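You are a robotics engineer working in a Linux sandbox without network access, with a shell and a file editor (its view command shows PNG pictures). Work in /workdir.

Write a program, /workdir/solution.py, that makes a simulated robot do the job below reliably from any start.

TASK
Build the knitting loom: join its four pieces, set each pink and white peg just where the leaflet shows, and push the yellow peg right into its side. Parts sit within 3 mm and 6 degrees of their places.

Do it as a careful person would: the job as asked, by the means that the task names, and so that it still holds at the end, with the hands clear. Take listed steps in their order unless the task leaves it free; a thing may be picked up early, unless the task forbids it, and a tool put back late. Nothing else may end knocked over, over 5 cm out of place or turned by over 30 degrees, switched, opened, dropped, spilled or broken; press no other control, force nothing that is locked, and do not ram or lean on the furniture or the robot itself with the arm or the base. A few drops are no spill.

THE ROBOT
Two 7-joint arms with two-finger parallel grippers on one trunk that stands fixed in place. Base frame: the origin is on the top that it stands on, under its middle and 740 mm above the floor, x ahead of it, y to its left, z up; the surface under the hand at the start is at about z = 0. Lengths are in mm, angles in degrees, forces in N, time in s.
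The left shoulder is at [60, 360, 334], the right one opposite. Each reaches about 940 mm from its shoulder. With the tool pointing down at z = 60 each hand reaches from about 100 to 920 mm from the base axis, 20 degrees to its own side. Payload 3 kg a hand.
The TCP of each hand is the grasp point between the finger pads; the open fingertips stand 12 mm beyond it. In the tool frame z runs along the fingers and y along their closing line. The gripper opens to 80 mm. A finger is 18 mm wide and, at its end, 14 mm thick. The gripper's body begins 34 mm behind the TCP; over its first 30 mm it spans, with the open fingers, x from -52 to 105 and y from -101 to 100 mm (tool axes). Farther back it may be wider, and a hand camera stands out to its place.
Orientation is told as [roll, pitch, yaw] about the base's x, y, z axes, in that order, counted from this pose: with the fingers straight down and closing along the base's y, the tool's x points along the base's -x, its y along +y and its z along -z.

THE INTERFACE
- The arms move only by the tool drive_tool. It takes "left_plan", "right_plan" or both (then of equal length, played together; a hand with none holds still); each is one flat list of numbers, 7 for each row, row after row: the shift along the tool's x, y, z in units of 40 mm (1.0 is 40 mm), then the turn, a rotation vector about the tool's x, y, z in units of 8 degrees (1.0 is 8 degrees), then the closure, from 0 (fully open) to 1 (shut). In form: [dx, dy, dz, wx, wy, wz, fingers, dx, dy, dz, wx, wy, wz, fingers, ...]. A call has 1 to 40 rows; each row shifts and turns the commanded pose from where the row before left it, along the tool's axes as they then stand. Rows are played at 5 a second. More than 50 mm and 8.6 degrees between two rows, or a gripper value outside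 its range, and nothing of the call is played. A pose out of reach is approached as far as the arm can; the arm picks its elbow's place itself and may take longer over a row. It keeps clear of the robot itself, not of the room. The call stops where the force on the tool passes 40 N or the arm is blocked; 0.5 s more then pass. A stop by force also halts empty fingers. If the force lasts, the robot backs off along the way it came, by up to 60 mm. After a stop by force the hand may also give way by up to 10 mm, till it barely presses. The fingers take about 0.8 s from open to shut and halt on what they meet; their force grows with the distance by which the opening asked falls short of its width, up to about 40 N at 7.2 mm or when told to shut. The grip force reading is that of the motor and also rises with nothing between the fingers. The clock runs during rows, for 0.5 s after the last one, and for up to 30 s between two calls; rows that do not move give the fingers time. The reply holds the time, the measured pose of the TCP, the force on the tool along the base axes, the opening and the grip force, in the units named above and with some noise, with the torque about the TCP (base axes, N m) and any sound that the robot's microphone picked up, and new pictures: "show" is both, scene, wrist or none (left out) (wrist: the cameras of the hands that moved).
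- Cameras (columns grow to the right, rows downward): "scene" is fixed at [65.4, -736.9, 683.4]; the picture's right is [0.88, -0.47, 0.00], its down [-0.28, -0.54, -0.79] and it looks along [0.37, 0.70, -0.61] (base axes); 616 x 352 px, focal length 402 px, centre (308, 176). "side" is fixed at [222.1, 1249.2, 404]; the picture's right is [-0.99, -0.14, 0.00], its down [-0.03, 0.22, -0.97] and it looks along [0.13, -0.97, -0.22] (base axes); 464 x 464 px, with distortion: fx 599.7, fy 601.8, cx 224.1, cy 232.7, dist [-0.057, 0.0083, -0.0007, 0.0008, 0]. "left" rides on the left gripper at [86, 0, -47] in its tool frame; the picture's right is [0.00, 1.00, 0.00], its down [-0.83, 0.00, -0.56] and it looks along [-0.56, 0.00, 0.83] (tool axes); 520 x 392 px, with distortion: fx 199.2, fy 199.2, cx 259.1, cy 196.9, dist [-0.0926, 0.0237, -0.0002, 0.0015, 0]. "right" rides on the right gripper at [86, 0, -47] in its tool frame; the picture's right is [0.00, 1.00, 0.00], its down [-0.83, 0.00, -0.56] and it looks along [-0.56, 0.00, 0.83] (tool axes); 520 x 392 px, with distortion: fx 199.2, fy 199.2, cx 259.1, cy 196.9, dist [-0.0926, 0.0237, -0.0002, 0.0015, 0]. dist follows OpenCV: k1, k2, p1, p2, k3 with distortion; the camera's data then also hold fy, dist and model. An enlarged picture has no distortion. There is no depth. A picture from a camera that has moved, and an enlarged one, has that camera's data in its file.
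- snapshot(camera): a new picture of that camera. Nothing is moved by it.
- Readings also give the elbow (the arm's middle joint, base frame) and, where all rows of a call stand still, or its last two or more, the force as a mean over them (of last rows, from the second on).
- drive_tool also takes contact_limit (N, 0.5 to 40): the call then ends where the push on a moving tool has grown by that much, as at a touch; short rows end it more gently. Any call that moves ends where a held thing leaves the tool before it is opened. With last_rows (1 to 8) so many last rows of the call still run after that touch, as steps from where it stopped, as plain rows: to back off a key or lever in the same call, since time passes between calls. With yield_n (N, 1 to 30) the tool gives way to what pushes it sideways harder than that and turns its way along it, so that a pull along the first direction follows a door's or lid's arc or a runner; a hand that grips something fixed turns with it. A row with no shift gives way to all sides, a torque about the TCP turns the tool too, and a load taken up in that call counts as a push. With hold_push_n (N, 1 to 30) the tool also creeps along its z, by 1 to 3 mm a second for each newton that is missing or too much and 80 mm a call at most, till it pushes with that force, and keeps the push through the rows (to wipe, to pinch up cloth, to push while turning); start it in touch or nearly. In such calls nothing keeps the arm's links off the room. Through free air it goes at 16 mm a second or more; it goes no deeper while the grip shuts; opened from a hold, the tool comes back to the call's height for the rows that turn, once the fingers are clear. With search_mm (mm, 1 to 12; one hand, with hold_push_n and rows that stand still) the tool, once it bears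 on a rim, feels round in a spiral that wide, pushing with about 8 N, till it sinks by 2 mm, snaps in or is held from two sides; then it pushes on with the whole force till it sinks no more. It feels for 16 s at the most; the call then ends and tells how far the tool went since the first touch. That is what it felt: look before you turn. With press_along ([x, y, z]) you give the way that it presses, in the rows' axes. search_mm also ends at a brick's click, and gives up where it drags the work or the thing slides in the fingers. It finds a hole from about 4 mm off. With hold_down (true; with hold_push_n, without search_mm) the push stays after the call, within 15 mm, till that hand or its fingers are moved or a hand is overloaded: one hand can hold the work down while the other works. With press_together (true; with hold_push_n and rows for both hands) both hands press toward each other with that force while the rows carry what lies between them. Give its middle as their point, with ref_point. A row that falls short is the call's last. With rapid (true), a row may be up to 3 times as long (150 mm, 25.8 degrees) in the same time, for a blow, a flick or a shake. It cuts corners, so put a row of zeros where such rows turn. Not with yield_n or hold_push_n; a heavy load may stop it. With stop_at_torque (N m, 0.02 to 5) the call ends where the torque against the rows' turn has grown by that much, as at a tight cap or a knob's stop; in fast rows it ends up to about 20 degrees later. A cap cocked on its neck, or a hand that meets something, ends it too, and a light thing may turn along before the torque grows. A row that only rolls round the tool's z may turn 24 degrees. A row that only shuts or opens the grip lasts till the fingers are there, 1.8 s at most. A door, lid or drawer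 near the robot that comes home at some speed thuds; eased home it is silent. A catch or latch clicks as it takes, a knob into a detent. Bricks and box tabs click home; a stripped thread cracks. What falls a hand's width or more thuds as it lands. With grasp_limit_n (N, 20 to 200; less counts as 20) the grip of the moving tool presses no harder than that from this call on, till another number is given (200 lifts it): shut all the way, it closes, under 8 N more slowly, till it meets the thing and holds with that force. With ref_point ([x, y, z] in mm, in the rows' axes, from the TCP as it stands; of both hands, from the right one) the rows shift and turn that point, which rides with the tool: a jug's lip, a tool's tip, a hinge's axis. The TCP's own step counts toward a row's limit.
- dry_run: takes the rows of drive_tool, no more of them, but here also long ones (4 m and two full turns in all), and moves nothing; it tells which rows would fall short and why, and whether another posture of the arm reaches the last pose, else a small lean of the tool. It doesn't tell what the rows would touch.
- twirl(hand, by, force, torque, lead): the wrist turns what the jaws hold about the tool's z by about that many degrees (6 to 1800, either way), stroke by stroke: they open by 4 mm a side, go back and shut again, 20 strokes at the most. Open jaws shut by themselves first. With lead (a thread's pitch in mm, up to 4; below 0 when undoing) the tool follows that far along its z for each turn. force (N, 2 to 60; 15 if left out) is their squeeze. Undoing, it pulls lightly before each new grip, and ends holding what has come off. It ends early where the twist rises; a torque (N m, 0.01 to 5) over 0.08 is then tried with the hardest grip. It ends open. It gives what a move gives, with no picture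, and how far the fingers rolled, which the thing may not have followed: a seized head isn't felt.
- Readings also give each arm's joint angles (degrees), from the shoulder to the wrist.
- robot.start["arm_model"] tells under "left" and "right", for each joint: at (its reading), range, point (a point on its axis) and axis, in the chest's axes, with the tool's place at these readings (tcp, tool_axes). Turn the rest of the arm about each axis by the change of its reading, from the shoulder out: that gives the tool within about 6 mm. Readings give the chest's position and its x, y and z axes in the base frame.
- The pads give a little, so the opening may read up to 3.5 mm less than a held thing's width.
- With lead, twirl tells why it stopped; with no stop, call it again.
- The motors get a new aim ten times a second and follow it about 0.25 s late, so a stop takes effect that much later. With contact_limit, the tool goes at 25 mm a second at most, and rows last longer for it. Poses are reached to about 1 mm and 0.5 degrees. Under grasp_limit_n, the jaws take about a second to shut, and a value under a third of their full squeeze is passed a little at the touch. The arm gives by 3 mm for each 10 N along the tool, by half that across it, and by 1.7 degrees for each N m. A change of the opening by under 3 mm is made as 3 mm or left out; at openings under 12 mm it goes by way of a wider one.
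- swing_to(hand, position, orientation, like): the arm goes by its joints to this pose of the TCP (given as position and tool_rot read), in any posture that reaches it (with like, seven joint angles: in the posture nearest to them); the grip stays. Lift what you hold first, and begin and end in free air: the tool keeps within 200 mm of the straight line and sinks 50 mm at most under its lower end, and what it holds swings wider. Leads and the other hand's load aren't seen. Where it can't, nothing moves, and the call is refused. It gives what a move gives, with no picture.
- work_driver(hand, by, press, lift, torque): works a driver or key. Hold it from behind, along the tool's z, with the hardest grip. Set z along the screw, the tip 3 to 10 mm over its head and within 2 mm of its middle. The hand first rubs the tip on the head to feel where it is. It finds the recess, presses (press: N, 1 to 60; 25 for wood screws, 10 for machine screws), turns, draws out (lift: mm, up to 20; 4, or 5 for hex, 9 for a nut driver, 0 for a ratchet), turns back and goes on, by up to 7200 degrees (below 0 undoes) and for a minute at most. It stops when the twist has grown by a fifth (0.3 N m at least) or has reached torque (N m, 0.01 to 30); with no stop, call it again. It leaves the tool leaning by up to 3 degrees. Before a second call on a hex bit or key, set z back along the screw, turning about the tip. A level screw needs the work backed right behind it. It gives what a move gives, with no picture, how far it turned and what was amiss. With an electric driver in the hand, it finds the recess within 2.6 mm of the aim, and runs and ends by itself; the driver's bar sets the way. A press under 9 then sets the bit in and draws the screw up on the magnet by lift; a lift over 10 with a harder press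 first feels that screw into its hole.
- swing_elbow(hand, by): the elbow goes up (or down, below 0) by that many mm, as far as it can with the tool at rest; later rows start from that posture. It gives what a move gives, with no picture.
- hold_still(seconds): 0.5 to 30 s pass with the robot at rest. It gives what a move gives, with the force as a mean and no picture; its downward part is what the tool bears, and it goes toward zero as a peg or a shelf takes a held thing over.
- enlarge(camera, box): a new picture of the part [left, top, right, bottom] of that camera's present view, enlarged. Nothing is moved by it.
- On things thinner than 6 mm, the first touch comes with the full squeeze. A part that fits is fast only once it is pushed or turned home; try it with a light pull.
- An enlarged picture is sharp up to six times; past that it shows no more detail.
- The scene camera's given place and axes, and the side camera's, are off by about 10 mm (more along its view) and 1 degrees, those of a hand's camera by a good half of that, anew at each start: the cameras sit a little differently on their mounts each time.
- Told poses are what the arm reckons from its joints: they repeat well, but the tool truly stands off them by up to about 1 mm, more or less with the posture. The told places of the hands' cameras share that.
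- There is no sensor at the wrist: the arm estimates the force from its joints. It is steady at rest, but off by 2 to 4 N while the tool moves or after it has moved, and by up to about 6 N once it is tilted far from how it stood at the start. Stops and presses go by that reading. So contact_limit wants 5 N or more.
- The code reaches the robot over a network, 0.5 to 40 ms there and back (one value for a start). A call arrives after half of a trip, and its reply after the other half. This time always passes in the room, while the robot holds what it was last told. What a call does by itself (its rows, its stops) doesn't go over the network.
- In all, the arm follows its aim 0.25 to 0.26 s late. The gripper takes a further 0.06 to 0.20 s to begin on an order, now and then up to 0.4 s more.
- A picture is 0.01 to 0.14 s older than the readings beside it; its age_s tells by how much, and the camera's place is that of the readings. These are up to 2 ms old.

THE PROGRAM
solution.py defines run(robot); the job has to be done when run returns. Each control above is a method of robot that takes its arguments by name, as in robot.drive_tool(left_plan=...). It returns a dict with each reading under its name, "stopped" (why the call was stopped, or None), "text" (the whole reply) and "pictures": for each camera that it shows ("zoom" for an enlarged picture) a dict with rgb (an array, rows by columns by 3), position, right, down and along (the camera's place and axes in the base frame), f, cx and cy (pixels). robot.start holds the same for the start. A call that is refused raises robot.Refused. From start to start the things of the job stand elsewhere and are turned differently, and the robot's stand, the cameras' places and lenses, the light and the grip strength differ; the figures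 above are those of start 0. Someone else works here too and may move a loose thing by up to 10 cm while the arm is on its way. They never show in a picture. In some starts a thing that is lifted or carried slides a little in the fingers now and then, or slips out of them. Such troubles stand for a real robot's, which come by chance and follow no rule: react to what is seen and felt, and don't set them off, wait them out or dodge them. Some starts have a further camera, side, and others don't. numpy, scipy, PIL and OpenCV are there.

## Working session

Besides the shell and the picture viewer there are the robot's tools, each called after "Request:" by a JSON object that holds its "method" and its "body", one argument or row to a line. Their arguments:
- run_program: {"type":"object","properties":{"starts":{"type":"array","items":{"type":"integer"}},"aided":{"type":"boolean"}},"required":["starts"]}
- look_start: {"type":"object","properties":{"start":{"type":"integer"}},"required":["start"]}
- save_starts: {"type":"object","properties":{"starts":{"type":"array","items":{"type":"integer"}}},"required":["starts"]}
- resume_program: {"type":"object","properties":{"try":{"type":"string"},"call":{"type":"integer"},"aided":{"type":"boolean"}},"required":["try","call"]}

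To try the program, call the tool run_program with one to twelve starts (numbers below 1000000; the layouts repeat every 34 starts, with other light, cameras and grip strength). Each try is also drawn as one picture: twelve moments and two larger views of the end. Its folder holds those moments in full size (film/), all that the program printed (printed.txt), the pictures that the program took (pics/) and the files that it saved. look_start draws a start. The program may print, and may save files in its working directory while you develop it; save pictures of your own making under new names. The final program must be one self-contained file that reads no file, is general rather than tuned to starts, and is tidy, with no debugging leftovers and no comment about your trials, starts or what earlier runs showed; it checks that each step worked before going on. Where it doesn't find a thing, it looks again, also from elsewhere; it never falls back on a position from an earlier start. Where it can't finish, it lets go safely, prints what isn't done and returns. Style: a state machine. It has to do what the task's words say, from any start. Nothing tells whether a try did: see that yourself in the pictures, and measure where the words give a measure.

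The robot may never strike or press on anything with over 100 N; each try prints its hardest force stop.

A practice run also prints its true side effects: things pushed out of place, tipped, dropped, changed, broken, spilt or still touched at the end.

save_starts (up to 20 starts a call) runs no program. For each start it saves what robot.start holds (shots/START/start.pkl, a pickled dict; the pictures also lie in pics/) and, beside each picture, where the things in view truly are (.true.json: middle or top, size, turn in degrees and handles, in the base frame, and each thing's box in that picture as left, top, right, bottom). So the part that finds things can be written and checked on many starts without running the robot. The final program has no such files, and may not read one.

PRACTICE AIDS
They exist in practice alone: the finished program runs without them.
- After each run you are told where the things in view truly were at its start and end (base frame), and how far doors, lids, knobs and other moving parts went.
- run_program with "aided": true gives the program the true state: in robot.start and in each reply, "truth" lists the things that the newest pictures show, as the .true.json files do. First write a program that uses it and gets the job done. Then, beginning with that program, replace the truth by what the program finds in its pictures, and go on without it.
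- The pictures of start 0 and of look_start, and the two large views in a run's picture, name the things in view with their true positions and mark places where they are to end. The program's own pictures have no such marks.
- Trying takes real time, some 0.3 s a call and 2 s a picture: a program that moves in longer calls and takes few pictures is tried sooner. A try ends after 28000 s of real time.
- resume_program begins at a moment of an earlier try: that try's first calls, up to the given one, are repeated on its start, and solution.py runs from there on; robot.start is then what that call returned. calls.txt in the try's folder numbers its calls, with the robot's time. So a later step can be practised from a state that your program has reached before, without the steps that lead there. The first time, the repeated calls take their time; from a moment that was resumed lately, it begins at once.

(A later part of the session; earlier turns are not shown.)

```bash
cd /workdir && cat src/30_finding.py; cat dev/lib.py dev/tail.py
```

```text
# ---------------------------------------------------------------- finding things

ON_TABLE = (6, 6, 0.7, 0.4, 0.4, 8)
FALLEN = (6, 6, 4, 8, 8, 8)
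WORK_AREA = ((10, 690), (-1020, 640))
WHOLE_TABLE = ((-60, 720), (-1100, 900))
STOCK = {(BAR, "purple"): 1, (BAR, "teal"): 1, (BEND, "teal"): 2, (RACK, "wood"): 2,
         (PEG, "pink"): 7, (PEG, "white"): 7, (PEG, "yellow"): 1}


class Plan:
    """Pictures laid over one another on level planes.  Maps are indexed [y, x]."""

    def __init__(self, views, area, cell=2.0):
        self.views = views
        self.cell = cell
        self.origin = np.array(area, float)[:, 0]
        self.size = tuple(int(span / cell) for span in np.ptp(area, axis=1))

    def lay(self, view, image, z):
        plane = [[self.cell, 0, self.origin[0]], [0, self.cell, self.origin[1]], [0, 0, z], [0, 0, 1]]
        return cv2.warpPerspective(image, view.matrix @ plane, self.size, flags=cv2.WARP_INVERSE_MAP | cv2.INTER_LINEAR)

    def evidence(self, colour, heights):
        """How much of a colour the pictures show at these heights over each cell."""
        shown, weight = (sum(self.lay(view, image(view), z) for view in self.views for z in heights)
                         for image in (lambda view: view.likeness(colour) * view.clear, lambda view: view.clear))
        return shown / np.maximum(weight, 0.6 * len(heights))

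    def places(self, rows, columns):
        return self.origin + self.cell * np.c_[columns, rows]

    def spot(self, evidence, outline, yaws, least, count, band=(3, 8)):
        """Poses at which an outline is filled with evidence and a band round it isn't, the best first."""
        half = math.ceil((np.linalg.norm(outline, axis=1).max() + band[1]) / self.cell)
        scores = []
        for yaw in yaws:
            inside = np.zeros((2 * half + 1,) * 2, np.uint8)
            corners = np.array(outline) @ frame(yaw=yaw)[:2, :2].T / self.cell + half
            cv2.fillPoly(inside, [np.int32(np.round(corners * 16))], 1, shift=4)
            away = cv2.distanceTransform(1 - inside, cv2.DIST_L2, 5) * self.cell
            ring = (away >= band[0]) & (away <= band[1])
            kernel = np.float32(inside / inside.sum() - ring / ring.sum())
            scores.append(cv2.filter2D(evidence, -1, kernel, borderType=cv2.BORDER_CONSTANT))
        best, places = np.max(scores, 0), []
        while len(places) < count and best.max() > least:
            row, column = map(int, np.unravel_index(best.argmax(), best.shape))
            yaw = yaws[np.argmax([score[row, column] for score in scores])]
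            places.append(frame(*self.places(row, column)[0], 0, yaw))
            cv2.circle(best, (column, row), max(4, half // 3), 0, -1)
        return places


def fit_each(thing, views, reach, others=()):
    """Fits a thing in each of the views that show enough of it."""
    fits = [fit_shape(thing.shape, [thing.colour], thing.pose, [view], (6, 6, 3, 0.8, 0.8, 5), reach, others)
            for view in views]
    return [fit for fit in fits if fit.sought > 80]


def confirm_flat(guess, views, reach, play, others=()):
    """The piece or rack within `reach` of a guessed one, and how well it fits views that disagree by `play` mm."""
    fit = fit_shape(guess.shape, [guess.colour], guess.pose, views, ON_TABLE, reach, others)
    thing = replace(guess, pose=levelled(fit.pose))
    return thing, np.mean([fit.quality for fit in fit_each(thing, views, play, others)] or [0])


def flat_guesses(plan, shape, colour, count):
    yaws = np.arange(0, 360 if shape is BEND else 180, 7.5)
    evidence = plan.evidence(colour, [shape.height * 0.7])
    return [Thing(shape, colour, place @ frame(*-shape.middle[:2]))
            for place in plan.spot(evidence, shape.outline - shape.middle[:2], yaws, 0.4, count)]


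def follow_loom(plan, parts):
    """Moves the parts of a loom, as one body, to where the pictures show it best."""
    pieces = [part for part in parts if part.shape is not PEG]
    motions = [np.eye(4)] + [bar.pose @ frame(yaw=turn) @ inv(levelled(of_kind(parts, BAR, "purple")[0].pose))
                             for bar in flat_guesses(plan, BAR, "purple", 2) for turn in (0, 180)]
    fits = [fit_shape(Group(pieces), {piece.colour for piece in pieces}, motion, plan.views, ON_TABLE, 10,
                      [replace(part, pose=motion @ part.pose) for part in parts if part.shape is PEG])
            for motion in motions]
    best = max(fits, key=lambda fit: fit.quality)
    for part in parts if best.quality > 0.4 else []:
        part.pose = levelled(best.pose) @ part.pose


def find_flats(plan, play, former=()):
    """The pieces and the racks.  The places of former things are tried besides those that the colours suggest."""
    candidates = [confirm_flat(thing, plan.views, 4, play, neighbours(thing, former))
                  for thing in former if thing.shape in (BAR, BEND, RACK)]
    candidates += [confirm_flat(guess, plan.views, 14, play) for (shape, colour), count in STOCK.items()
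                   if shape is not PEG for guess in flat_guesses(plan, shape, colour, count + 3)]
    found = []
    for thing, quality in sorted(candidates, key=lambda candidate: -candidate[1]):
        face = carry(thing.pose, np.c_[thing.shape.face, np.zeros(len(thing.shape.face))])
        if (quality > 0.55 and len(of_kind(found, thing.shape, thing.colour)) < STOCK[thing.shape, thing.colour]
                and all(other.shape.covers(carry(inv(other.pose), face)).mean() < 0.2 for other in found)):
            found.append(thing)
    return found


def neighbours(thing, things):
    """The things that are near enough to hide a part of a thing."""
    span = np.ptp(thing.shape.box[:2], axis=1).max() / 2
    return [other for other in things if other is not thing
            and norm(other.place[:2] - thing.place[:2]) < span + (80 if other.shape is PEG else 140)]


def of_kind(things, shape, colour):
    return [thing for thing in things if thing.shape is shape and thing.colour == colour]


def lying_pose(place, height=6.5, slope=2.3):
    """A peg that lies with its middle over this place and its head toward the place's x."""
    return place @ frame(z=height, pitch=90 - slope) @ frame(z=-PEG_LENGTH / 2)


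def end_for_end(pose):
    """A lying peg's pose with head and tip changed over; on a level support the head stays the higher end."""
    slope = math.degrees(math.asin(pose[2, 2]))
    middle = frame(z=PEG_LENGTH / 2)
    return pose @ middle @ frame(roll=180) @ frame(pitch=-2 * slope * (abs(slope) < 5)) @ inv(middle)


def covered(points, things):
    """Whether a rack or a piece lies under or over one of these points."""
    return any(thing.shape in (RACK, BAR, BEND) and thing.shape.covers(carry(inv(thing.pose), points)).any()
               for thing in things)


def overlap(peg, other):
    return other.shape is PEG and np.linalg.norm(peg.balls()[:, None, :3] - other.balls()[:, :3], axis=2).min() < 7


def peg_contrast(views, peg, others):
    """How much more of its colour is seen along a peg than to its left or to its right."""
    axis = carry(peg.pose, np.outer([20, 28, 35, 41, 45, 48, 50], [0, 0, 1]))
    rows = []
    for view in views:
        across = np.cross(peg.pose[:3, 2], axis[-1] - view.eye)
        points = axis[in_sight(view, axis, others)][:, None] + np.outer([0, -11, 11], across / norm(across))
        rows += list(view.sample(view.likeness(peg.colour), view.project(points)))
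    middle, left, right = np.mean(rows, axis=0) if len(rows) > 2 else np.zeros(3)
    return middle - max(left, right)


def lying_guesses(plan, colour, height, slopes):
    places = plan.spot(plan.evidence(colour, [height]), rectangle(46, 8), np.arange(0, 180, 10), 0.3, 8)
    return [lying_pose(place @ frame(yaw=turn) @ frame(-3), height, slope)
            for place, turn, slope in itertools.product(places, (0, 180), slopes)]


def usual_guesses(plan, colour, things):
    """Poses at which a peg of this colour may lie, stand or sit, each with the slack and the reach for its fit."""
    loose = lying_guesses(plan, colour, 6.5, [2.3])
    if colour == "yellow":
        loose += lying_guesses(plan, colour, CRADLE.height - 0.3, [0])
        seated = [bar.pose @ SIDE_HOLE @ frame(z=-PEG_TIP) for bar in of_kind(things, BAR, "purple")]
    else:
        loose += plan.spot(plan.evidence(colour, [34, 42, 49]), arc(3.5, 0, 330, 12), [0], 0.16, 18, (6, 11))
        seated = [host.pose @ seat for host in things if host.shape is not PEG for seat in host.shape.peg_seats]
    return ([(pose, ON_TABLE, 6) for pose in loose if not covered(carry(pose, PEG.middle), things)]
            + [(pose, ON_TABLE, 3) for pose in seated])


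def fallen_guesses(plan, colour, things):
    """The same for a peg that has fallen onto a rack or a piece, or leans on one."""
    poses = lying_guesses(plan, colour, HEIGHT + 7.5, [2.3]) + lying_guesses(plan, colour, 19, [-28, 28])
    return [(pose, FALLEN, 8) for pose in poses if covered(carry(pose, PEG.balls[:, :3]), things)]


def confirm_pegs(guesses, colour, views, things):
    """The pegs near the guesses that aren't among the things, the likeliest first."""
    candidates = []
    for guess, slack, reach in guesses:
        near = neighbours(Thing(PEG, colour, guess), things)
        fit = fit_shape(PEG, [colour], guess, views, slack, reach, near)
        peg = Thing(PEG, colour, fit.pose)
        if fit.quality > 0.58 and peg_contrast(views, peg, near) > 0.35:
            candidates.append((fit.quality - reach / 40, peg))
    found = []
    for _, peg in sorted(candidates, key=lambda candidate: -candidate[0]):
        if not any(overlap(peg, other) for other in things + found):
            found.append(peg)
    return found


def find_pegs(plan, colour, things, former=()):
    """The pegs of one colour.  The places of former ones are tried too, and odd places if some are missing."""
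    guesses = usual_guesses(plan, colour, things) + [(peg.pose, ON_TABLE, 6) for peg in of_kind(former, PEG, colour)]
    found = confirm_pegs(guesses, colour, plan.views, things)
    if len(found) < STOCK[PEG, colour]:
        found += confirm_pegs(fallen_guesses(plan, colour, things), colour, plan.views, things + found)
    return found[:STOCK[PEG, colour]]


def on_cradle(peg):
    """Whether the yellow peg is neither on the table nor in the purple bar."""
    return peg.place[2] > 13.5


def cradle_under(peg):
    return Thing(CRADLE, "wood", frame(*carry(peg.pose, [0, 0, 29])[:2], 0, heading(peg.pose[:3, 2])))


def side_hole_contrast(view, bar_pose):
    """How much the place of the side hole differs from the wall beside it; near 0 on the plain side."""
    patch = np.mgrid[-7:7.1:0.5, -7:7.1:0.5, :1].reshape(3, -1).T

    def roughness(along):
        light = view.sample(view.tints[..., 2], view.project(carry(bar_pose @ frame(along) @ SIDE_HOLE, patch)))
        light = cv2.GaussianBlur(light.reshape(29, 29), (0, 0), 1.5).ravel()
        shading = np.c_[patch[:, :2], patch[:, 0] ** 2, np.ones(len(patch))]
        return np.std(light - shading @ np.linalg.lstsq(shading, light, rcond=None)[0])

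    return roughness(0) - min(roughness(-19), roughness(19))


class Clutter:
    """Whatever else stands on the table, carved out of the space in which the pictures don't show the table."""
    CELL = 6.0
    LEAFLET_SLOPE = math.tan(math.radians(61))

    def __init__(self, views, things):
        plan = Plan(views, ((-60, 900), (-1200, 900)), self.CELL)
        bare, known = [], []
        for view in views:
            bare.append(cv2.erode(np.float32(view.likeness("table") > 0.5) * view.clear, np.ones((3, 3))))
            mask = np.zeros(view.clear.shape, np.uint8)
            for thing in things:
                view.fill(mask, thing.bounds, 1)
            known.append(cv2.dilate(mask, np.ones((13, 13))))

        def count(masks, z):
            return sum(plan.lay(view, np.float32(mask), z) for view, mask in zip(views, masks))

        free = count(bare, 0) > 0.3
        self.outline = self._table_outline(plan, free)
        self.wall = self._far_edge()
        cells = plan.places(*np.indices(free.shape).reshape(2, -1))
        on_table = (outside(cells, self.outline) < -self.CELL).reshape(free.shape)
        unexplained = count([view.clear * (1 - mask) for view, mask in zip(views, known)], 0) > 0.5
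        solid = cv2.morphologyEx(np.uint8(on_table & unexplained & ~free), cv2.MORPH_OPEN, np.ones((2, 2)))
        heights, rising = np.zeros(free.shape), solid > 0
        for z in range(15, 301, 15):
            heights[rising] = z
            rising &= count(bare, z) < 0.3
        self._slope_leaflets(solid, heights, (cells @ self.wall[:2] - self.wall[2]).reshape(free.shape))
        self.balls = self._stack(plan, heights)

    @staticmethod
    def _table_outline(plan, free):
        _, labels, stats, _ = cv2.connectedComponentsWithStats(cv2.morphologyEx(np.uint8(free), cv2.MORPH_OPEN,
                                                                                np.ones((3, 3))))
        cells = plan.places(*np.nonzero(labels == 1 + stats[1:, cv2.CC_STAT_AREA].argmax()))
        return cv2.approxPolyDP(cv2.convexHull(np.float32(cells)), 6, True)[:, 0]

    def _far_edge(self):
        """The wall behind the table, as its normal and its distance from the origin."""
        normals = (np.roll(self.outline, -1, 0) - self.outline)[:, ::-1] * [1, -1]
        longest = np.argmax(normals[:, 0] * (normals[:, 0] > 2 * np.abs(normals[:, 1])))
        normal = normals[longest] / norm(normals[longest])
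        return np.r_[normal, self.outline[longest] @ normal]

    def _slope_leaflets(self, solid, heights, depth):
        """A wide thing that reaches back to the wall is a leaflet, and leans back."""
        count, labels = cv2.connectedComponents(cv2.morphologyEx(solid, cv2.MORPH_CLOSE, np.ones((3, 3))))
        for label in range(1, count):
            part = labels == label
            if part.sum() * self.CELL ** 2 > 40000 and depth[part].max() > -60:
                heights[part] = np.minimum(self.LEAFLET_SLOPE * (depth[part] - depth[part].min() + self.CELL), 265)

    def _stack(self, plan, heights):
        lowest_near = cv2.erode(heights, np.ones((3, 3)))
        rows, columns = np.nonzero(heights)
        balls = [(*place, z, self.CELL / 2) for place, row, column in zip(plan.places(rows, columns), rows, columns)
                 for z in np.arange(heights[row, column], lowest_near[row, column] - 1, -14)]
        return np.array(balls).reshape(-1, 4)


# ---------------------------------------------------------------- calibrating the cameras

PAD_CORNERS = np.array([(8.8, 9.7, 10.1), (11.85, 7.73, -6.2), (-6.3, 7.43, -6.47)])


def pad_contour(width):
    """The edges of the black finger pads, in the tool's frame."""
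    tip, near, far = PAD_CORNERS + [0, width / 2, 0]
    inward = np.array([0, -5, 0])
    edges = [(tip + inward, tip), (tip, near), (near, far), (far, far + inward)]
    points = np.vstack([np.linspace(a, b, 10)[1:-1] for a, b in edges])
    tangents = np.repeat([(b - a) / norm(b - a) for a, b in edges], 8, axis=0)
    outward = np.repeat([(0, 0, 1), (0, 1, 0), (0, 1, 0), (-1, 0, 0)], 8, axis=0)
    both = [np.vstack([part, part * [1, -1, 1]]) for part in (points, tangents, outward)]
    return Contour(*both, np.full(64, Contour.SKYLINE))


def match_pads(view, reach):
    contour = pad_contour(view.width)
    contour = contour.select(view.contains(view.project(carry(view.tool, contour.points)), 8))
    return match_edges(view, contour, view.tool, ["black"], reach)


def learn_table_colour(camera, views):
    grid = np.c_[np.mgrid[150:450:10, -700:400:10].reshape(2, -1).T, np.zeros(3300)]
    tints = [view.sample(view.tints, pixels[view.contains(pixels)]) for view in views for pixels in [view.project(grid)]]
    camera.table = np.median(np.vstack(tints), axis=0)


def find_pads(camera, views):
    """Tries out shifts of the camera on its mount until the pads are where they belong."""
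    shifts = np.mgrid[-15:15.1:1.5, -15:15.1:1.5, -35:35.1:2.5].reshape(3, -1).T
    scores = np.zeros(len(shifts))
    for view in views:
        contour = pad_contour(view.width)
        for sign in (1, -1):
            points = carry(view.tool, (contour.points - 1.5 * sign * contour.outward)[::2])
            points = points[view.contains(view.project(points, view.told))]
            if len(points):
                pixels = view.project(points - (shifts @ view.told[:3, :3].T)[:, None], view.told)
                scores += sign * view.sample(view.likeness("black"), pixels).sum(1)
    camera.error = frame(*shifts[scores.argmax()])


def adjust(cameras, pads, sightings):
    """Finds the cameras' errors and the things' places that agree best with all the matched edges."""
    def settle(values):
        for camera, six in zip(cameras, values[:6 * len(cameras)].reshape(-1, 6)):
            camera.error = twist(six)
        for (thing, _), (x, y, yaw) in zip(sightings, values[6 * len(cameras):].reshape(-1, 3)):
            thing.pose = frame(x, y, 0, yaw)

    def weighed(match, pose, spread):
        return match.misses(pose) / (match.view.scale(pose[:3, 3]) * spread * math.sqrt(len(match.points) / 4 + 1))

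    def misses(values):
        settle(values)
        return np.concatenate([values[:6 * len(cameras)] / slack]
                              + [weighed(match, match.view.tool, 0.15) for match in pads]
                              + [weighed(match, thing.pose, 0.7) for thing, fits in sightings
                                 for fit in fits for match in fit.matches])

    tilt = 0.6 if sightings else 0.02
    slack = np.tile([6, 6, 15, tilt, tilt, 0.6], len(cameras))
    start = [untwist(camera.error) for camera in cameras]
    start += [[*thing.pose[:2, 3], yaw_of(thing.pose)] for thing, _ in sightings]
    settle(least_squares(misses, np.concatenate(start), loss="soft_l1", f_scale=0.5, max_nfev=15).x)


def calibrate_on_fingers(views):
    cameras = list({id(view.camera): view.camera for view in views}.values())
    for camera in cameras:
        own = [view for view in views if view.camera is camera]
        camera.mount = MOUNT @ twist(np.mean([untwist(inv(view.reading @ MOUNT) @ view.told) for view in own], axis=0))
        learn_table_colour(camera, own)
        find_pads(camera, own)
    for reach in (8, 5, 2.5):
        adjust(cameras, [match_pads(view, reach) for view in views], [])


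def calibrate_on_things(views, things):
    cameras = list({id(view.camera): view.camera for view in views}.values())
    pads = [match_pads(view, 2.5) for view in views]
    for reach in (14, 4):
        adjust(cameras, pads, [(thing, fit_each(thing, views, reach)) for thing in things])
import sys, json, glob, os
from PIL import Image
exec(open('/workdir/dev/sol.py').read()); exec(open('/workdir/dev/tail.py').read())
DEV.log = sys.stdout; DEV.state = 'survey'
def pic(path):
    d = json.load(open(path[:-4] + '.json')); d['rgb'] = np.array(Image.open(path).convert('RGB')); return d
def load(name):
    class U(pickle.Unpickler):
        def persistent_load(s, k): return None if k == 'robot' else _G[k]
        def find_class(s, m, n): return globals()[n] if m == '<run_path>' else super().find_class(m, n)
    return U(open(name, 'rb')).load()[0]
_PM = {}
def callpic(run, call):
    """the picture taken at a call of a run"""
    if run not in _PM:
        calls = [int(l.split()[0]) for l in open(f'/workdir/runs/{run}/calls.txt') if 'enlarge' in l]
        files = sorted(glob.glob(f'/workdir/runs/{run}/pics/*_zoom.png'), key=lambda f: int(os.path.basename(f).split('_')[0]))
        _PM[run] = dict(zip(calls[::-1], files[::-1]))
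    return pic(_PM[run][call])
def before(run, call, state):
    fs = sorted(glob.glob(f'/workdir/runs/{run}/st*_{state}.pkl'))
    return load([x for x in fs if int(x.split('/st')[-1][:4]) < call][-1])
import pickle, os, time, io, traceback
np.set_printoptions(precision=2, suppress=True, linewidth=200)
class DEV: calls = 0; state = ''; log = None; job = None; n = 0; t0 = time.time()
def say(*a):
    DEV.log.write(' '.join(str(round(float(x), 2)) if isinstance(x, float) else str(x) for x in a) + '\n'); DEV.log.flush()
_G = {k: v for k, v in globals().items() if isinstance(v, (type, Prism, Turned))}
for _n in ('BAR_GRASPS', 'BEND_GRASPS', 'UPRIGHT_GRASPS', 'LYING_GRASPS', 'CRADLE_GRASPS'):
    for _k, _g in enumerate(globals()[_n]): _G[f'{_n}{_k}'] = _g
_ID = {id(v): k for k, v in _G.items()}
def dev_dump(job, name):
    class P(pickle.Pickler):
        def persistent_id(s, o): return 'robot' if o is job.rig.robot else _ID.get(id(o))
    keep = job.rig.readings; job.rig.readings = {k: v for k, v in keep.items() if k != 'pictures'}
    P(open(name, 'wb')).dump((job, DEV.calls, DEV.state)); job.rig.readings = keep
def dev_load(name, robot):
    class U(pickle.Unpickler):
        def persistent_load(s, k): return robot if k == 'robot' else _G[k]
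    return U(open(name, 'rb')).load()
_call = Rig.call
def call(self, control, **a):
    DEV.calls += 1
    r = _call(self, control, **a)
    if r.get('stopped') or r.get('sound'): say('    !', DEV.calls, control, r.get('stopped'), r.get('sound') or '', [r.get(h + '_wrist_force') for h in ('right', 'left')])
    if control == 'dry_run' and 'every' not in r['text']: say('    dry', r['text'][:200])
    return r
Rig.call = call
_fit = fit_shape
def fit_shape(shape, colours, guess, views, slack, reach, others=(), axes=np.eye(4)):
    f = _fit(shape, colours, guess, views, slack, reach, others, axes)
    if len(views) == 1 and DEV.state != 'survey':
        v = views[0]; sc = 1.5
        if not hasattr(v, 'im'): v.im = cv2.resize(v.rgb[..., ::-1], None, fx=sc, fy=sc, interpolation=cv2.INTER_CUBIC); v.nm = f'd{DEV.calls:04d}_{DEV.state}.jpg'
        c = visible_contour(v, shape, f.pose, others)
        for u in v.project(carry(f.pose, c.points)): cv2.circle(v.im, tuple(int(x) for x in np.clip(((u+.5)*sc-.5)*16, -1e6, 1e6)), 14, (0, 0, 255), -1, cv2.LINE_AA, 4)
        for m in f.matches:
            for u, e in zip(m.pixels, m.misses(f.pose)):
                if abs(e) < .9: cv2.circle(v.im, tuple(int(x) for x in ((u+.5)*sc-.5)*16), 16, (0, 255, 0), -1, cv2.LINE_AA, 4)
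        cv2.imwrite(v.nm, v.im)
        mid = carry(guess, shape.middle); d = axes[:3, :3].T @ (carry(f.pose, shape.middle) - mid)
        say('      fit', DEV.calls, type(shape).__name__[0], '+'.join(sorted(colours)), 'r', reach, 'q', f.quality, 'n', sum(m.sought for m in f.matches), d, axes[:3, :3].T @ untwist(f.pose @ inv(guess))[3:])
    return f
_measure = Job.measure
def measure(self):
    p = _measure(self); say('    meas', untwist(p), 'F', self.task.arm.force, 'w', self.task.arm.width); return p
Job.measure = measure
def _wrap(name):
    f = getattr(Job, name)
    def g(self):
        DEV.state = name
        if name in ('choose', 'fetch', 'recover', 'inspect', 'carry'): dev_dump(self, f'st{DEV.calls:04d}_{name}.pkl')
        say(name.upper(), 'call', DEV.calls, 'clock', self.rig.readings['clock'], 'real', round(time.time() - DEV.t0))
        try: r = f(self)
        except Trouble as t: say('  TROUBLE', t); print('call', DEV.calls, end=' '); raise
        t = self.task
        if name == 'choose' and t:
            st = t.arm.stance
            say('  task', t.thing.name, t.origin[:3, 3].round(), '->', t.berth.seat or 'spot', t.berth.pose[:3, 3].round(), t.arm.name, 'cost', t.cost, 'pick', st(t.pick).round(), 'put', st(t.berth.pose @ t.grasp.pose).round())
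        if name == 'plan_site': say('  site', self.loom.site[:2, 3], yaw_of(self.loom.site))
        if name == 'survey':
            say('  found', dict(Counter(x.colour + ('' if x.shape is PEG else '_f') for x in self.things)), 'lying', sum(x.shape is PEG and not x.upright for x in self.things) - 1, 'seated', len(self.loom.parts))
        if name == 'aim' and t.berth.seat == 'teal bar':
            a, b = map(open_socket, t.berth.hosts, BENDS); say('  gap error', norm(a - b) - 125.0, [wrap(yaw_of(h.pose) - yaw_of(t.berth.pose) - k) for h, k in zip(t.berth.hosts, (0, 180))])
        return r
    setattr(Job, name, g)
for _s in State:
    if _s is not State.END: _wrap(_s.name.lower())
_take = Loom.take
def take(self, seat, thing):
    if DEV.state == 'check' and seat != 'purple bar': say('  seated', seat, 'misfit', self.misfit(seat, thing), carry(inv(self.berth(seat).pose), thing.pose[:3, 3]))
    _take(self, seat, thing)
Loom.take = take
_try = Arm.try_move
def try_move(self, *p, **k):
    if DEV.state == 'release' and k.get('contact_limit'): say('  rock')
    return _try(self, *p, **k)
Arm.try_move = try_move
_shc = side_hole_contrast
def side_hole_contrast(v, p):
    c = _shc(v, p); say('  side hole contrast', c); return c
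MOST_SETBACKS = 3
def run(robot):
    DEV.log = open('log.txt', 'w')
    if 'arm_model' in robot.start and robot.start['clock'] == 0: job = Job(robot)
    else:
        words = open('/workdir/dev/resume.txt').read().split()
        job, DEV.calls, state = dev_load(words[0], robot)
        if len(words) > 1: globals()['MOST_TASKS'] = job.tasks_begun + int(words[1])
        if len(words) > 2: exec(open(words[2]).read(), globals())
        job.rig.readings.update(robot.start)
        first = getattr(Job, state); sv = Job.survey
        def once(self): Job.survey = sv; return first(self)
        Job.survey = once
    try: job.run()
    except Exception: say(traceback.format_exc()); raise
    print('tasks', job.tasks_begun, 'setbacks', sum(1 for l in open('log.txt') if 'TROUBLE' in l), 'calls', DEV.calls, 'clock', job.rig.readings['clock'], 'real', round(time.time() - DEV.t0))
Camera.mount = MOUNT
```

```bash
cd /workdir && cat dev/sv.py; ls runs | awk -F_ '{printf "%s_%s ", $1, $2}'; echo; cat dev/z5.py; cat dev/edit.py; cat dev/sum.py; ls dev
```

```text
exec(open('/workdir/dev/lib.py').read())
import re
def surveys(prefix):
    for d in sorted(glob.glob(f'/workdir/runs/{prefix}*')):
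        for l in open(d+'/log.txt'):
            if l.startswith('SURVEY'): yield d.split('/')[-1], int(l.split()[2])
def survey_views(run, first):
    """views of a logged survey (with the calibration found then), the job after it, and the things before"""
    d='/workdir/runs/'+run; num=lambda f:int(f.split('/st')[-1][:4])
    sts=sorted(glob.glob(d+'/st*.pkl'))
    job=load([f for f in sts if num(f)>first+30][0])
    prev=[f for f in sts if num(f)<=first]; former=load(prev[-1]) if prev else None
    calls=[c for c in (int(l.split()[0]) for l in open(d+'/calls.txt') if 'enlarge' in l) if c>first][:36]
    balls=np.array([[-25,y,0,108] for y in(-360,360)]+[[60,y,z,85] for y in(-360,360) for z in range(0,680,55)],float)
    return [View(callpic(run,c), job.rig.arms[k>=20].camera, None, 80, balls) for k,c in enumerate(calls)], job, former
003_start11 004_start11 005_start11 006_start11 007_start11 008_start11 009_start0 009_start14 009_start23 009_start4 010_start0 010_start1 010_start10 010_start12 010_start14 010_start17 010_start2 010_start22 010_start23 010_start25 010_start4 010_start8 011_start4 012_start4 013_start4 014_start4 015_start4 016_start4 017_start4 018_start4 019_start4 020_start4 021_start4 022_start4 023_start4 024_start4 025_start4 026_start4 027_start4 028_start4 029_start11 029_start4 030_start11 030_start25 030_start4 030_start9 031_start4 032_start4 033_start4 034_start4 035_start25 036_start25 037_start37 037_start41 037_start43 037_start44 037_start48 037_start56 037_start57 037_start63 038_start45 038_start60 038_start64 038_start67 038_start75 038_start77 038_start90 038_start91 039_start77 040_start77 041_start45 042_start36 042_start40 042_start59 042_start64 042_start67 042_start68 042_start69 042_start91 
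exec(open('/workdir/dev/lib.py').read())
def show(job, seats, n=6):
    t0=time.time()
    for task in itertools.islice(job.options(seats), n):
        st=task.arm.stance
        print('  ', task.thing.name, task.thing.place.round(), task.berth.seat or ('stand' if task.thing.shape is PEG and task.berth.pose[2,2]>.9 else 'spot'), task.berth.pose[:2,3].round(), task.arm.name, round(task.cost,1), st(task.pick).round(), st(task.berth.pose@task.grasp.pose).round(), task.grasp.skew)
    print('time', round(time.time()-t0,1))
if __name__=='__main__':
    show(load('/workdir/runs/030_start25/st0671_choose.pkl'), ['white peg 6'])
    job=load('/workdir/runs/030_start25/st0343_choose.pkl'); show(job, STEPS[4],3)
    show(load('/workdir/runs/030_start9/st0057_choose.pkl'), ['purple bar'])
def sub(f, a, b, n=1):
    f = '/workdir/src/' + f if '/' not in f else f
    s = open(f).read(); assert s.count(a) >= 1, (f, a); assert s.count(a) == 1 or n != 1, ('ambiguous', f, a); open(f, 'w').write(s.replace(a, b, n))
"""dev/sum.py RUNPREFIX: short summary of each log"""
import sys, glob, re
for d in sorted(glob.glob(f'/workdir/runs/{sys.argv[1]}*')):
    L = open(d + '/log.txt').read().splitlines(); print('==', d.split('/')[-1])
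    cur = ''; aims = 0
    for l in L:
        if l.startswith('  task'):
            w = l.split(); m = re.search(r'task (\w+ \w+) \[(.*?)\] -> (.*?) \[.*?\] (\w+) cost (\S+) pick \[(.*?)\] put \[(.*?)\]', l)
            if cur: print(cur)
            cur = f"{call:>4} {m[1] if m[3]=='spot' else m[3]}{'>spot' if m[3]=='spot' else ''} {m[4][0]} c{float(m[5]):.1f} L{float(m[6].split()[4]):.0f}/{float(m[7].split()[4]):.0f} "
        elif l.startswith('CHOOSE'): call = l.split()[2]
        elif l.startswith('ENTER'): cur += 'e'
        elif l.startswith('  gap'): cur += f"(gap {l.split()[2]})"
        elif l.startswith('  seated'): cur += ' ok ' + l.split('misfit')[1].split()[0]
        elif l.startswith('  TROUBLE') or l.startswith('  rock'): cur += f'\n   !! {last} {l.strip()}'
        elif l.startswith('    !') and 'changed by as much' not in l: cur += '\n   !! ' + l.strip()[:110]
        elif l.startswith('  found') or l.startswith('  site'): cur += '\n   ' + l.strip()
        elif l.startswith('    dry'): cur += 'd'
        elif l.startswith('INSPECT') or l.startswith('PARK') or 'Error' in l: cur += '\n' + l
        if re.match('[A-Z_]+ call', l): last = ' '.join(l.split()[:3])
    print(cur)
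a1.py
a2.py
a3.py
a4.py
a5.py
a6.py
a7.py
a8.py
a9.py
b1.py
b2.py
b3.py
b3_0.pkl
b3_1.pkl
b4.py
b5.py
b6.py
b7.py
bench.pkl
bench.py
bench_make.py
build.sh
cal0.pkl
cal1.pkl
cal10.pkl
cal12.pkl
cal14.pkl
cal17.pkl
cal2.pkl
cal22.pkl
cal23.pkl
cal25.pkl
cal4.pkl
cal8.pkl
cam11.pkl
clut0.pkl
clut1.pkl
clut10.pkl
clut12.pkl
clut14.pkl
clut17.pkl
clut2.pkl
clut22.pkl
clut23.pkl
clut25.pkl
clut4.pkl
clut8.pkl
data.py
dbg.py
e1.py
e2.py
e3.py
e4.py
edit.py
explib.py
fix4.py
geo.pkl
geo.py
h.py
lib.py
mont.py
o1.txt
o2.txt
paddata.pkl
r_find.sh
resume.txt
sol.py
sum.py
sv.py
t_bev.py
t_cal.py
t_clut.py
t_col.py
t_col2.py
t_find.py
t_join.py
t_leaf.py
t_lens.py
t_pad.py
t_pad2.py
t_peg.py
t_plan.py
t_planner.py
t_rack.py
t_side.py
t_v.py
t_yel.py
t_yel2.py
tail.py
x1.py
x2.py
x3.py
x4.py
x5.py
x6.py
x7.py
y1.py
y2.py
y3.py
y4.py
y5.py
y6.py
y7.py
y8.py
yel.pkl
z1.py
z2.py
z3.py
z4.py
z5.py
```

```bash
cd /workdir && cat src/20_vision.py
```

```text
# ---------------------------------------------------------------- the hand and its camera

MOUNT = frame(85.8, 0, -47.1, yaw=90, roll=-34.23)
OPEN = 80.0
BODY_BOXES = [((-18, 18), (-101, 101), (-48, -34)),
              ((-24, 24), (-104, 104), (-100, -46)),
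              ((-53, -28), (-14, 14), (-77, -45)),
              ((72, 100), (-14, 14), (-70, -47)),
              ((86, 110), (-14, 14), (-84, -58)),
              ((24, 80), (-8, 8), (-106, -66)),
              ((-48, 48), (-82, 82), (-150, -100))]


def finger_boxes(width):
    """Boxes in the tool's frame: for each finger its tip, its slanting middle and its root."""
    boxes = []
    for inner, outer, thick, heights in ((0, 14.5, 9, (-7, 12)), (7, 20, 10, (-14, -7)), (10, 26, 10.5, (-34, -14))):
        boxes += [((-thick, thick), sorted((side * (width / 2 + inner), side * (width / 2 + outer))), heights)
                  for side in (-1, 1)]
    return boxes


def hand_boxes(width):
    return finger_boxes(width) + BODY_BOXES


# Each colour is a product of tests on a pixel's tints (see View.tints), counted from the table's.
COLOURS = {
    "teal": lambda r, b, light: (ramp(-r, 0.1, 0.3), ramp(b + 0.25 * r, 0.1, 0)),
    "purple": lambda r, b, light: (ramp(b, 0.04, 0.16), ramp(r, 0.08, 0.24), ramp(b - 0.45 * r, -0.08, 0)),
    "pink": lambda r, b, light: (ramp(r, 0.28, 0.55), ramp(b - 0.3 * r, -0.42, -0.3), ramp(b - 0.45 * r, 0, -0.08)),
    "yellow": lambda r, b, light: (ramp(-b - 1.5 * r, 0.05, 0.3), ramp(-b, 0.4, 0.7), ramp(r, 0.05, 0.15)),
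    "wood": lambda r, b, light: (ramp(r - b - 0.2 * np.clip(light, -0.8, 0), 0.4, 0.53), ramp(-b, 0.14, 0.22),
                                 ramp(-b - 1.5 * r, 0.25, 0.1)),
    "white": lambda r, b, light: (ramp(r - b + 0.4 * np.clip(light, 0, 0.3), 0.06, 0.22),
                                  ramp(r - b - 0.2 * np.clip(light, -0.8, 0), 0.53, 0.4),
                                  ramp(np.abs(r + b), 0.2, 0.12), ramp(light, -1.0, -0.7)),
    "table": lambda r, b, light: (ramp(r - b, 0.16, 0.1), ramp(np.hypot(r, b), 0.17, 0.11), ramp(light, -1.1, -0.9)),
    "black": lambda r, b, light: (ramp(light, 0.1, -0.9),),
}


class Camera:
    """What is learnt about a hand's camera: where it is told to sit, the error of that, and the table's tints."""

    def __init__(self):
        self.mount = MOUNT
        self.error = np.eye(4)
        self.table = np.zeros(3)


class View:
    """One enlarged, and so undistorted, picture of a hand's camera."""

    def __init__(self, picture, camera, reading, width, robot_balls=()):
        self.camera = camera
        self.reading = reading
        self.width = width
        self.robot_balls = np.reshape(robot_balls, (-1, 4))
        self.rgb = np.asarray(picture["rgb"])
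        self.focal = float(picture["f"])
        self.centre = np.array([picture["cx"], picture["cy"]], float) - 0.5
        self.size = np.array(self.rgb.shape[1::-1])
        u, _, v = np.linalg.svd(np.c_[picture["right"], picture["down"], picture["along"]])
        self.told = np.eye(4)
        self.told[:3, :3], self.told[:3, 3] = u @ v, picture["position"]
        self.maps = {}

    @property
    def tool(self):
        return self.told @ inv(self.camera.mount)

    @property
    def pose(self):
        return self.told @ self.camera.error

    @property
    def eye(self):
        return self.pose[:3, 3]

    @property
    def matrix(self):
        lens = np.array([[self.focal, 0, self.centre[0]], [0, self.focal, self.centre[1]], [0, 0, 1]])
        return lens @ inv(self.pose)[:3]

    def project(self, points, pose=None):
        seen = carry(inv(self.pose if pose is None else pose), points)
        return seen[..., :2] / np.maximum(seen[..., 2:], 1) * self.focal + self.centre

    def contains(self, pixels, margin=1.0):
        return ((pixels >= margin) & (pixels <= self.size - 1 - margin)).all(-1)

    def scale(self, point):
        """Pixels per mm at a point."""
        return self.focal / max(carry(inv(self.pose), point)[2], 20)

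    def fill(self, mask, points, value):
        """Paints the convex outline of some points into a mask."""
        cv2.fillConvexPoly(mask, cv2.convexHull(np.int32(np.round(self.project(points)))), value)

    def behind_robot(self, points):
        """Which points have an arm or this camera's own hand in front of them."""
        middles, radii = self.robot_balls[:, :3] - self.eye, self.robot_balls[:, 3]
        rays = points - self.eye
        lengths = np.linalg.norm(rays, axis=1, keepdims=True)
        ahead = rays @ middles.T / lengths
        run = np.clip(ahead, 0, lengths)
        arms = (middles ** 2).sum(1) - 2 * run * ahead + run ** 2 < radii ** 2
        boxes = np.array(finger_boxes(self.width) + BODY_BOXES[:2], float) + [-1.2, 1.2]
        eye = carry(inv(self.tool), self.eye)
        low, high = ((boxes[..., k] - eye) / (rays @ self.tool[:3, :3] + 1e-9)[:, None] for k in (0, 1))
        enter, leave = np.minimum(low, high).max(2), np.maximum(low, high).min(2)
        return arms.any(1) | ((enter < leave) & (enter > 0) & (enter < 1)).any(1)

    @cached_property
    def clear(self):
        """1 where the picture shows the room, 0 where the robot is in the way."""
        pixels = np.mgrid[:self.size[0]:4, :self.size[1]:4].T + 1.5
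        rays = np.dstack([(pixels - self.centre) / self.focal, np.ones(pixels.shape[:2])])
        blocked = self.behind_robot(carry(self.pose, 1000 * rays.reshape(-1, 3))).reshape(pixels.shape[:2])
        return cv2.resize(np.float32(~blocked), tuple(map(int, self.size)), interpolation=cv2.INTER_NEAREST)

    def shows(self, points):
        seen = self.contains(self.project(points), 3)
        if seen.any():
            seen[seen] = ~self.behind_robot(points[seen])
        return seen

    @cached_property
    def smooth(self):
        return cv2.GaussianBlur(np.float32(self.rgb), (0, 0), 0.8)

    @property
    def tints(self):
        """Logarithms of red over green, blue over green, and green."""
        red, green, blue = cv2.split(np.log(self.smooth + 4))
        return np.dstack([red - green, blue - green, green])

    def likeness(self, colour):
        """For each pixel, from 0 to 1, how well it matches a colour."""
        if colour not in self.maps:
            tints = cv2.split(np.float32(self.tints - self.camera.table))
            self.maps[colour] = np.float32(math.prod(COLOURS[colour](*tints)))
        return self.maps[colour]

    def sample(self, image, pixels):
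        if not len(pixels):
            return np.zeros(pixels.shape[:-1] + image.shape[2:], np.float32)
        grid = np.float32(pixels).reshape(len(pixels), -1, 2)
        values = cv2.remap(image, grid, None, cv2.INTER_LINEAR, borderMode=cv2.BORDER_REPLICATE)
        return values.reshape(pixels.shape[:-1] + image.shape[2:])

    def share(self, colour, points):
        """How much of the colour is seen at these points; None if most of them are out of sight."""
        seen = self.shows(points)
        if seen.mean() < 0.5:
            return None
        return float(self.sample(self.likeness(colour), self.project(points[seen])).mean())


# ---------------------------------------------------------------- fitting shapes to pictures

@dataclass
class Matches:
    """Edge points of a shape, the pixels where they were found, and the edges' normals in the picture."""
    view: View
    points: np.ndarray
    pixels: np.ndarray
    normals: np.ndarray
    sought: int

    def misses(self, pose, camera_pose=None):
        return ((self.view.project(carry(pose, self.points), camera_pose) - self.pixels) * self.normals).sum(1)


def peak_offsets(strength, offsets):
    """For each row the place of its highest value, between the samples, and that value."""
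    rows = np.arange(len(strength))
    best = np.clip(strength.argmax(1), 1, len(offsets) - 2)
    before, peak, after = (strength[rows, best + k] for k in (-1, 0, 1))
    nudge = np.clip((before - after) / np.minimum(2 * (before - 2 * peak + after), -1e-9), -1, 1)
    return offsets[best] + nudge * (offsets[1] - offsets[0]), np.where((peak >= before) & (peak >= after), peak, 0)


def in_sight(view, points, others):
    seen = view.shows(points)
    seen[seen] = ~hidden(points[seen], view.eye, others)
    return seen


def visible_contour(view, shape, pose, others=()):
    contour = shape.contour(carry(inv(pose), view.eye))
    return contour.select(in_sight(view, carry(pose, contour.points), others))


def match_edges(view, contour, pose, colours, reach):
    """Looks for a contour's edges within `reach` pixels: from afar by colour, close by by contrast."""
    coarse = reach > 3
    if coarse:
        contour = contour.select(contour.kinds != Contour.CREASE)
    if not len(contour.points):
        return Matches(view, contour.points, np.zeros((0, 2)), np.zeros((0, 2)), 0)
    pixels = view.project(carry(pose, contour.points))
    along, outward = (view.project(carry(pose, contour.points + 0.1 * d)) - pixels
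                      for d in (contour.tangents, contour.outward))
    normals = along[:, ::-1] * [1, -1] / (np.linalg.norm(along, axis=1, keepdims=True) + 1e-9)
    normals *= np.sign((normals * outward).sum(1))[:, None]

    step, side = (0.5, 4) if coarse else (0.25, 4)
    count = math.ceil(reach / step)
    offsets = np.arange(-count, count + 1) * step
    line = pixels[:, None] + (np.arange(-count - side, count + side + 1) * step)[:, None] * normals[:, None]
    rgb = view.sample(view.smooth, line)
    inner, outer = slice(0, -2 * side), slice(2 * side, None)
    change = rgb[:, inner] - rgb[:, outer]
    darker = change.mean(2) / (rgb[:, inner].mean(2) + 10)
    is_hole = (contour.kinds == Contour.HOLE)[:, None]
    if coarse:
        own = sum(view.sample(view.likeness(colour), line) for colour in colours)
        strength = np.where(is_hole, 1.2 * darker * own[:, inner], own[:, inner] - own[:, outer])
        found, peak = peak_offsets(strength * (1 - 0.4 * (offsets / reach) ** 2), offsets)
        good = peak > 0.22
    else:
        strength = np.linalg.norm(change, axis=2) + np.linalg.norm(change - change.mean(2, keepdims=True), axis=2)
        strength[is_hole & (darker < 0)] = 0
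        found, peak = peak_offsets(strength * (1 - 0.15 * (offsets / reach) ** 2), offsets)
        good = peak > 9
    return Matches(view, contour.points[good], (pixels + found[:, None] * normals)[good], normals[good], len(good))


@dataclass
class Fit:
    pose: np.ndarray
    matches: list

    @property
    def sought(self):
        """How many edge points were in sight."""
        return sum(match.sought for match in self.matches)

    @cached_property
    def quality(self):
        """The share of them that agree with the pictures."""
        return sum((np.abs(match.misses(self.pose)) < 0.9).sum() for match in self.matches) / max(self.sought, 25)


def solve_pose(matches, pose, guess, pivot, slack, tolerance):
    """Gauss-Newton on the edge misses, held to the guess by `slack` (mm and degrees about the pivot).

    A seventh unknown is by how many pixels blur and shading make the shape look fatter or thinner all round.
    """
    stiffness = 1 / np.square([*slack, 0.4])
    for _ in range(4):
        normal, pull = np.diag(stiffness), -np.r_[untwist(inv(guess @ pivot) @ pose @ pivot), 0] * stiffness
        nudges = [pose @ pivot @ twist(0.05 * axis) @ inv(pivot) for axis in np.eye(6)]
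        for match in matches:
            if len(match.points):
                misses = match.misses(pose)
                slopes = np.column_stack([*((match.misses(nudge) - misses) / 0.05 for nudge in nudges),
                                          np.ones(len(misses))])
                weights = min(1, 40 / len(misses)) / (tolerance ** 2 + misses ** 2 * (1 + (misses / tolerance) ** 2 / 9))
                normal = normal + slopes.T @ (slopes * weights[:, None])
                pull = pull - slopes.T @ (misses * weights)
        pose = pose @ pivot @ twist(np.linalg.solve(normal, pull)[:6]) @ inv(pivot)
    return pose


def fit_shape(shape, colours, guess, views, slack, reach, others=(), axes=np.eye(4)):
    """Fits a shape that is within `reach` mm of the guess and perhaps behind some others.

    The slack counts along the given axes.  With a reach of 0 the guess is only polished.
    """
    middle = carry(guess, shape.middle)
    pivot = inv(guess) @ shifted(axes, middle - axes[:3, 3])
    views = [view for view in views if view.shows(carry(guess, shape.balls[:, :3])).any()]
    pose, matches = guess, []
    if views:
        scales = np.array([view.scale(middle) for view in views])
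        spans = [reach] * math.ceil(reach / 9)
        while spans and spans[-1] * scales.max() > 5:
            spans.append(spans[-1] * 0.6)
        for reaches in [np.maximum(span * scales, 3.5) for span in spans] + [[2.5] * len(views), [1.8] * len(views)]:
            matches = [match_edges(view, visible_contour(view, shape, pose, others), pose, colours, pixels)
                       for view, pixels in zip(views, reaches)]
            pose = solve_pose(matches, pose, guess, pivot, np.asarray(slack, float), max(0.35, max(reaches) / 6))
    return Fit(pose, matches)
```

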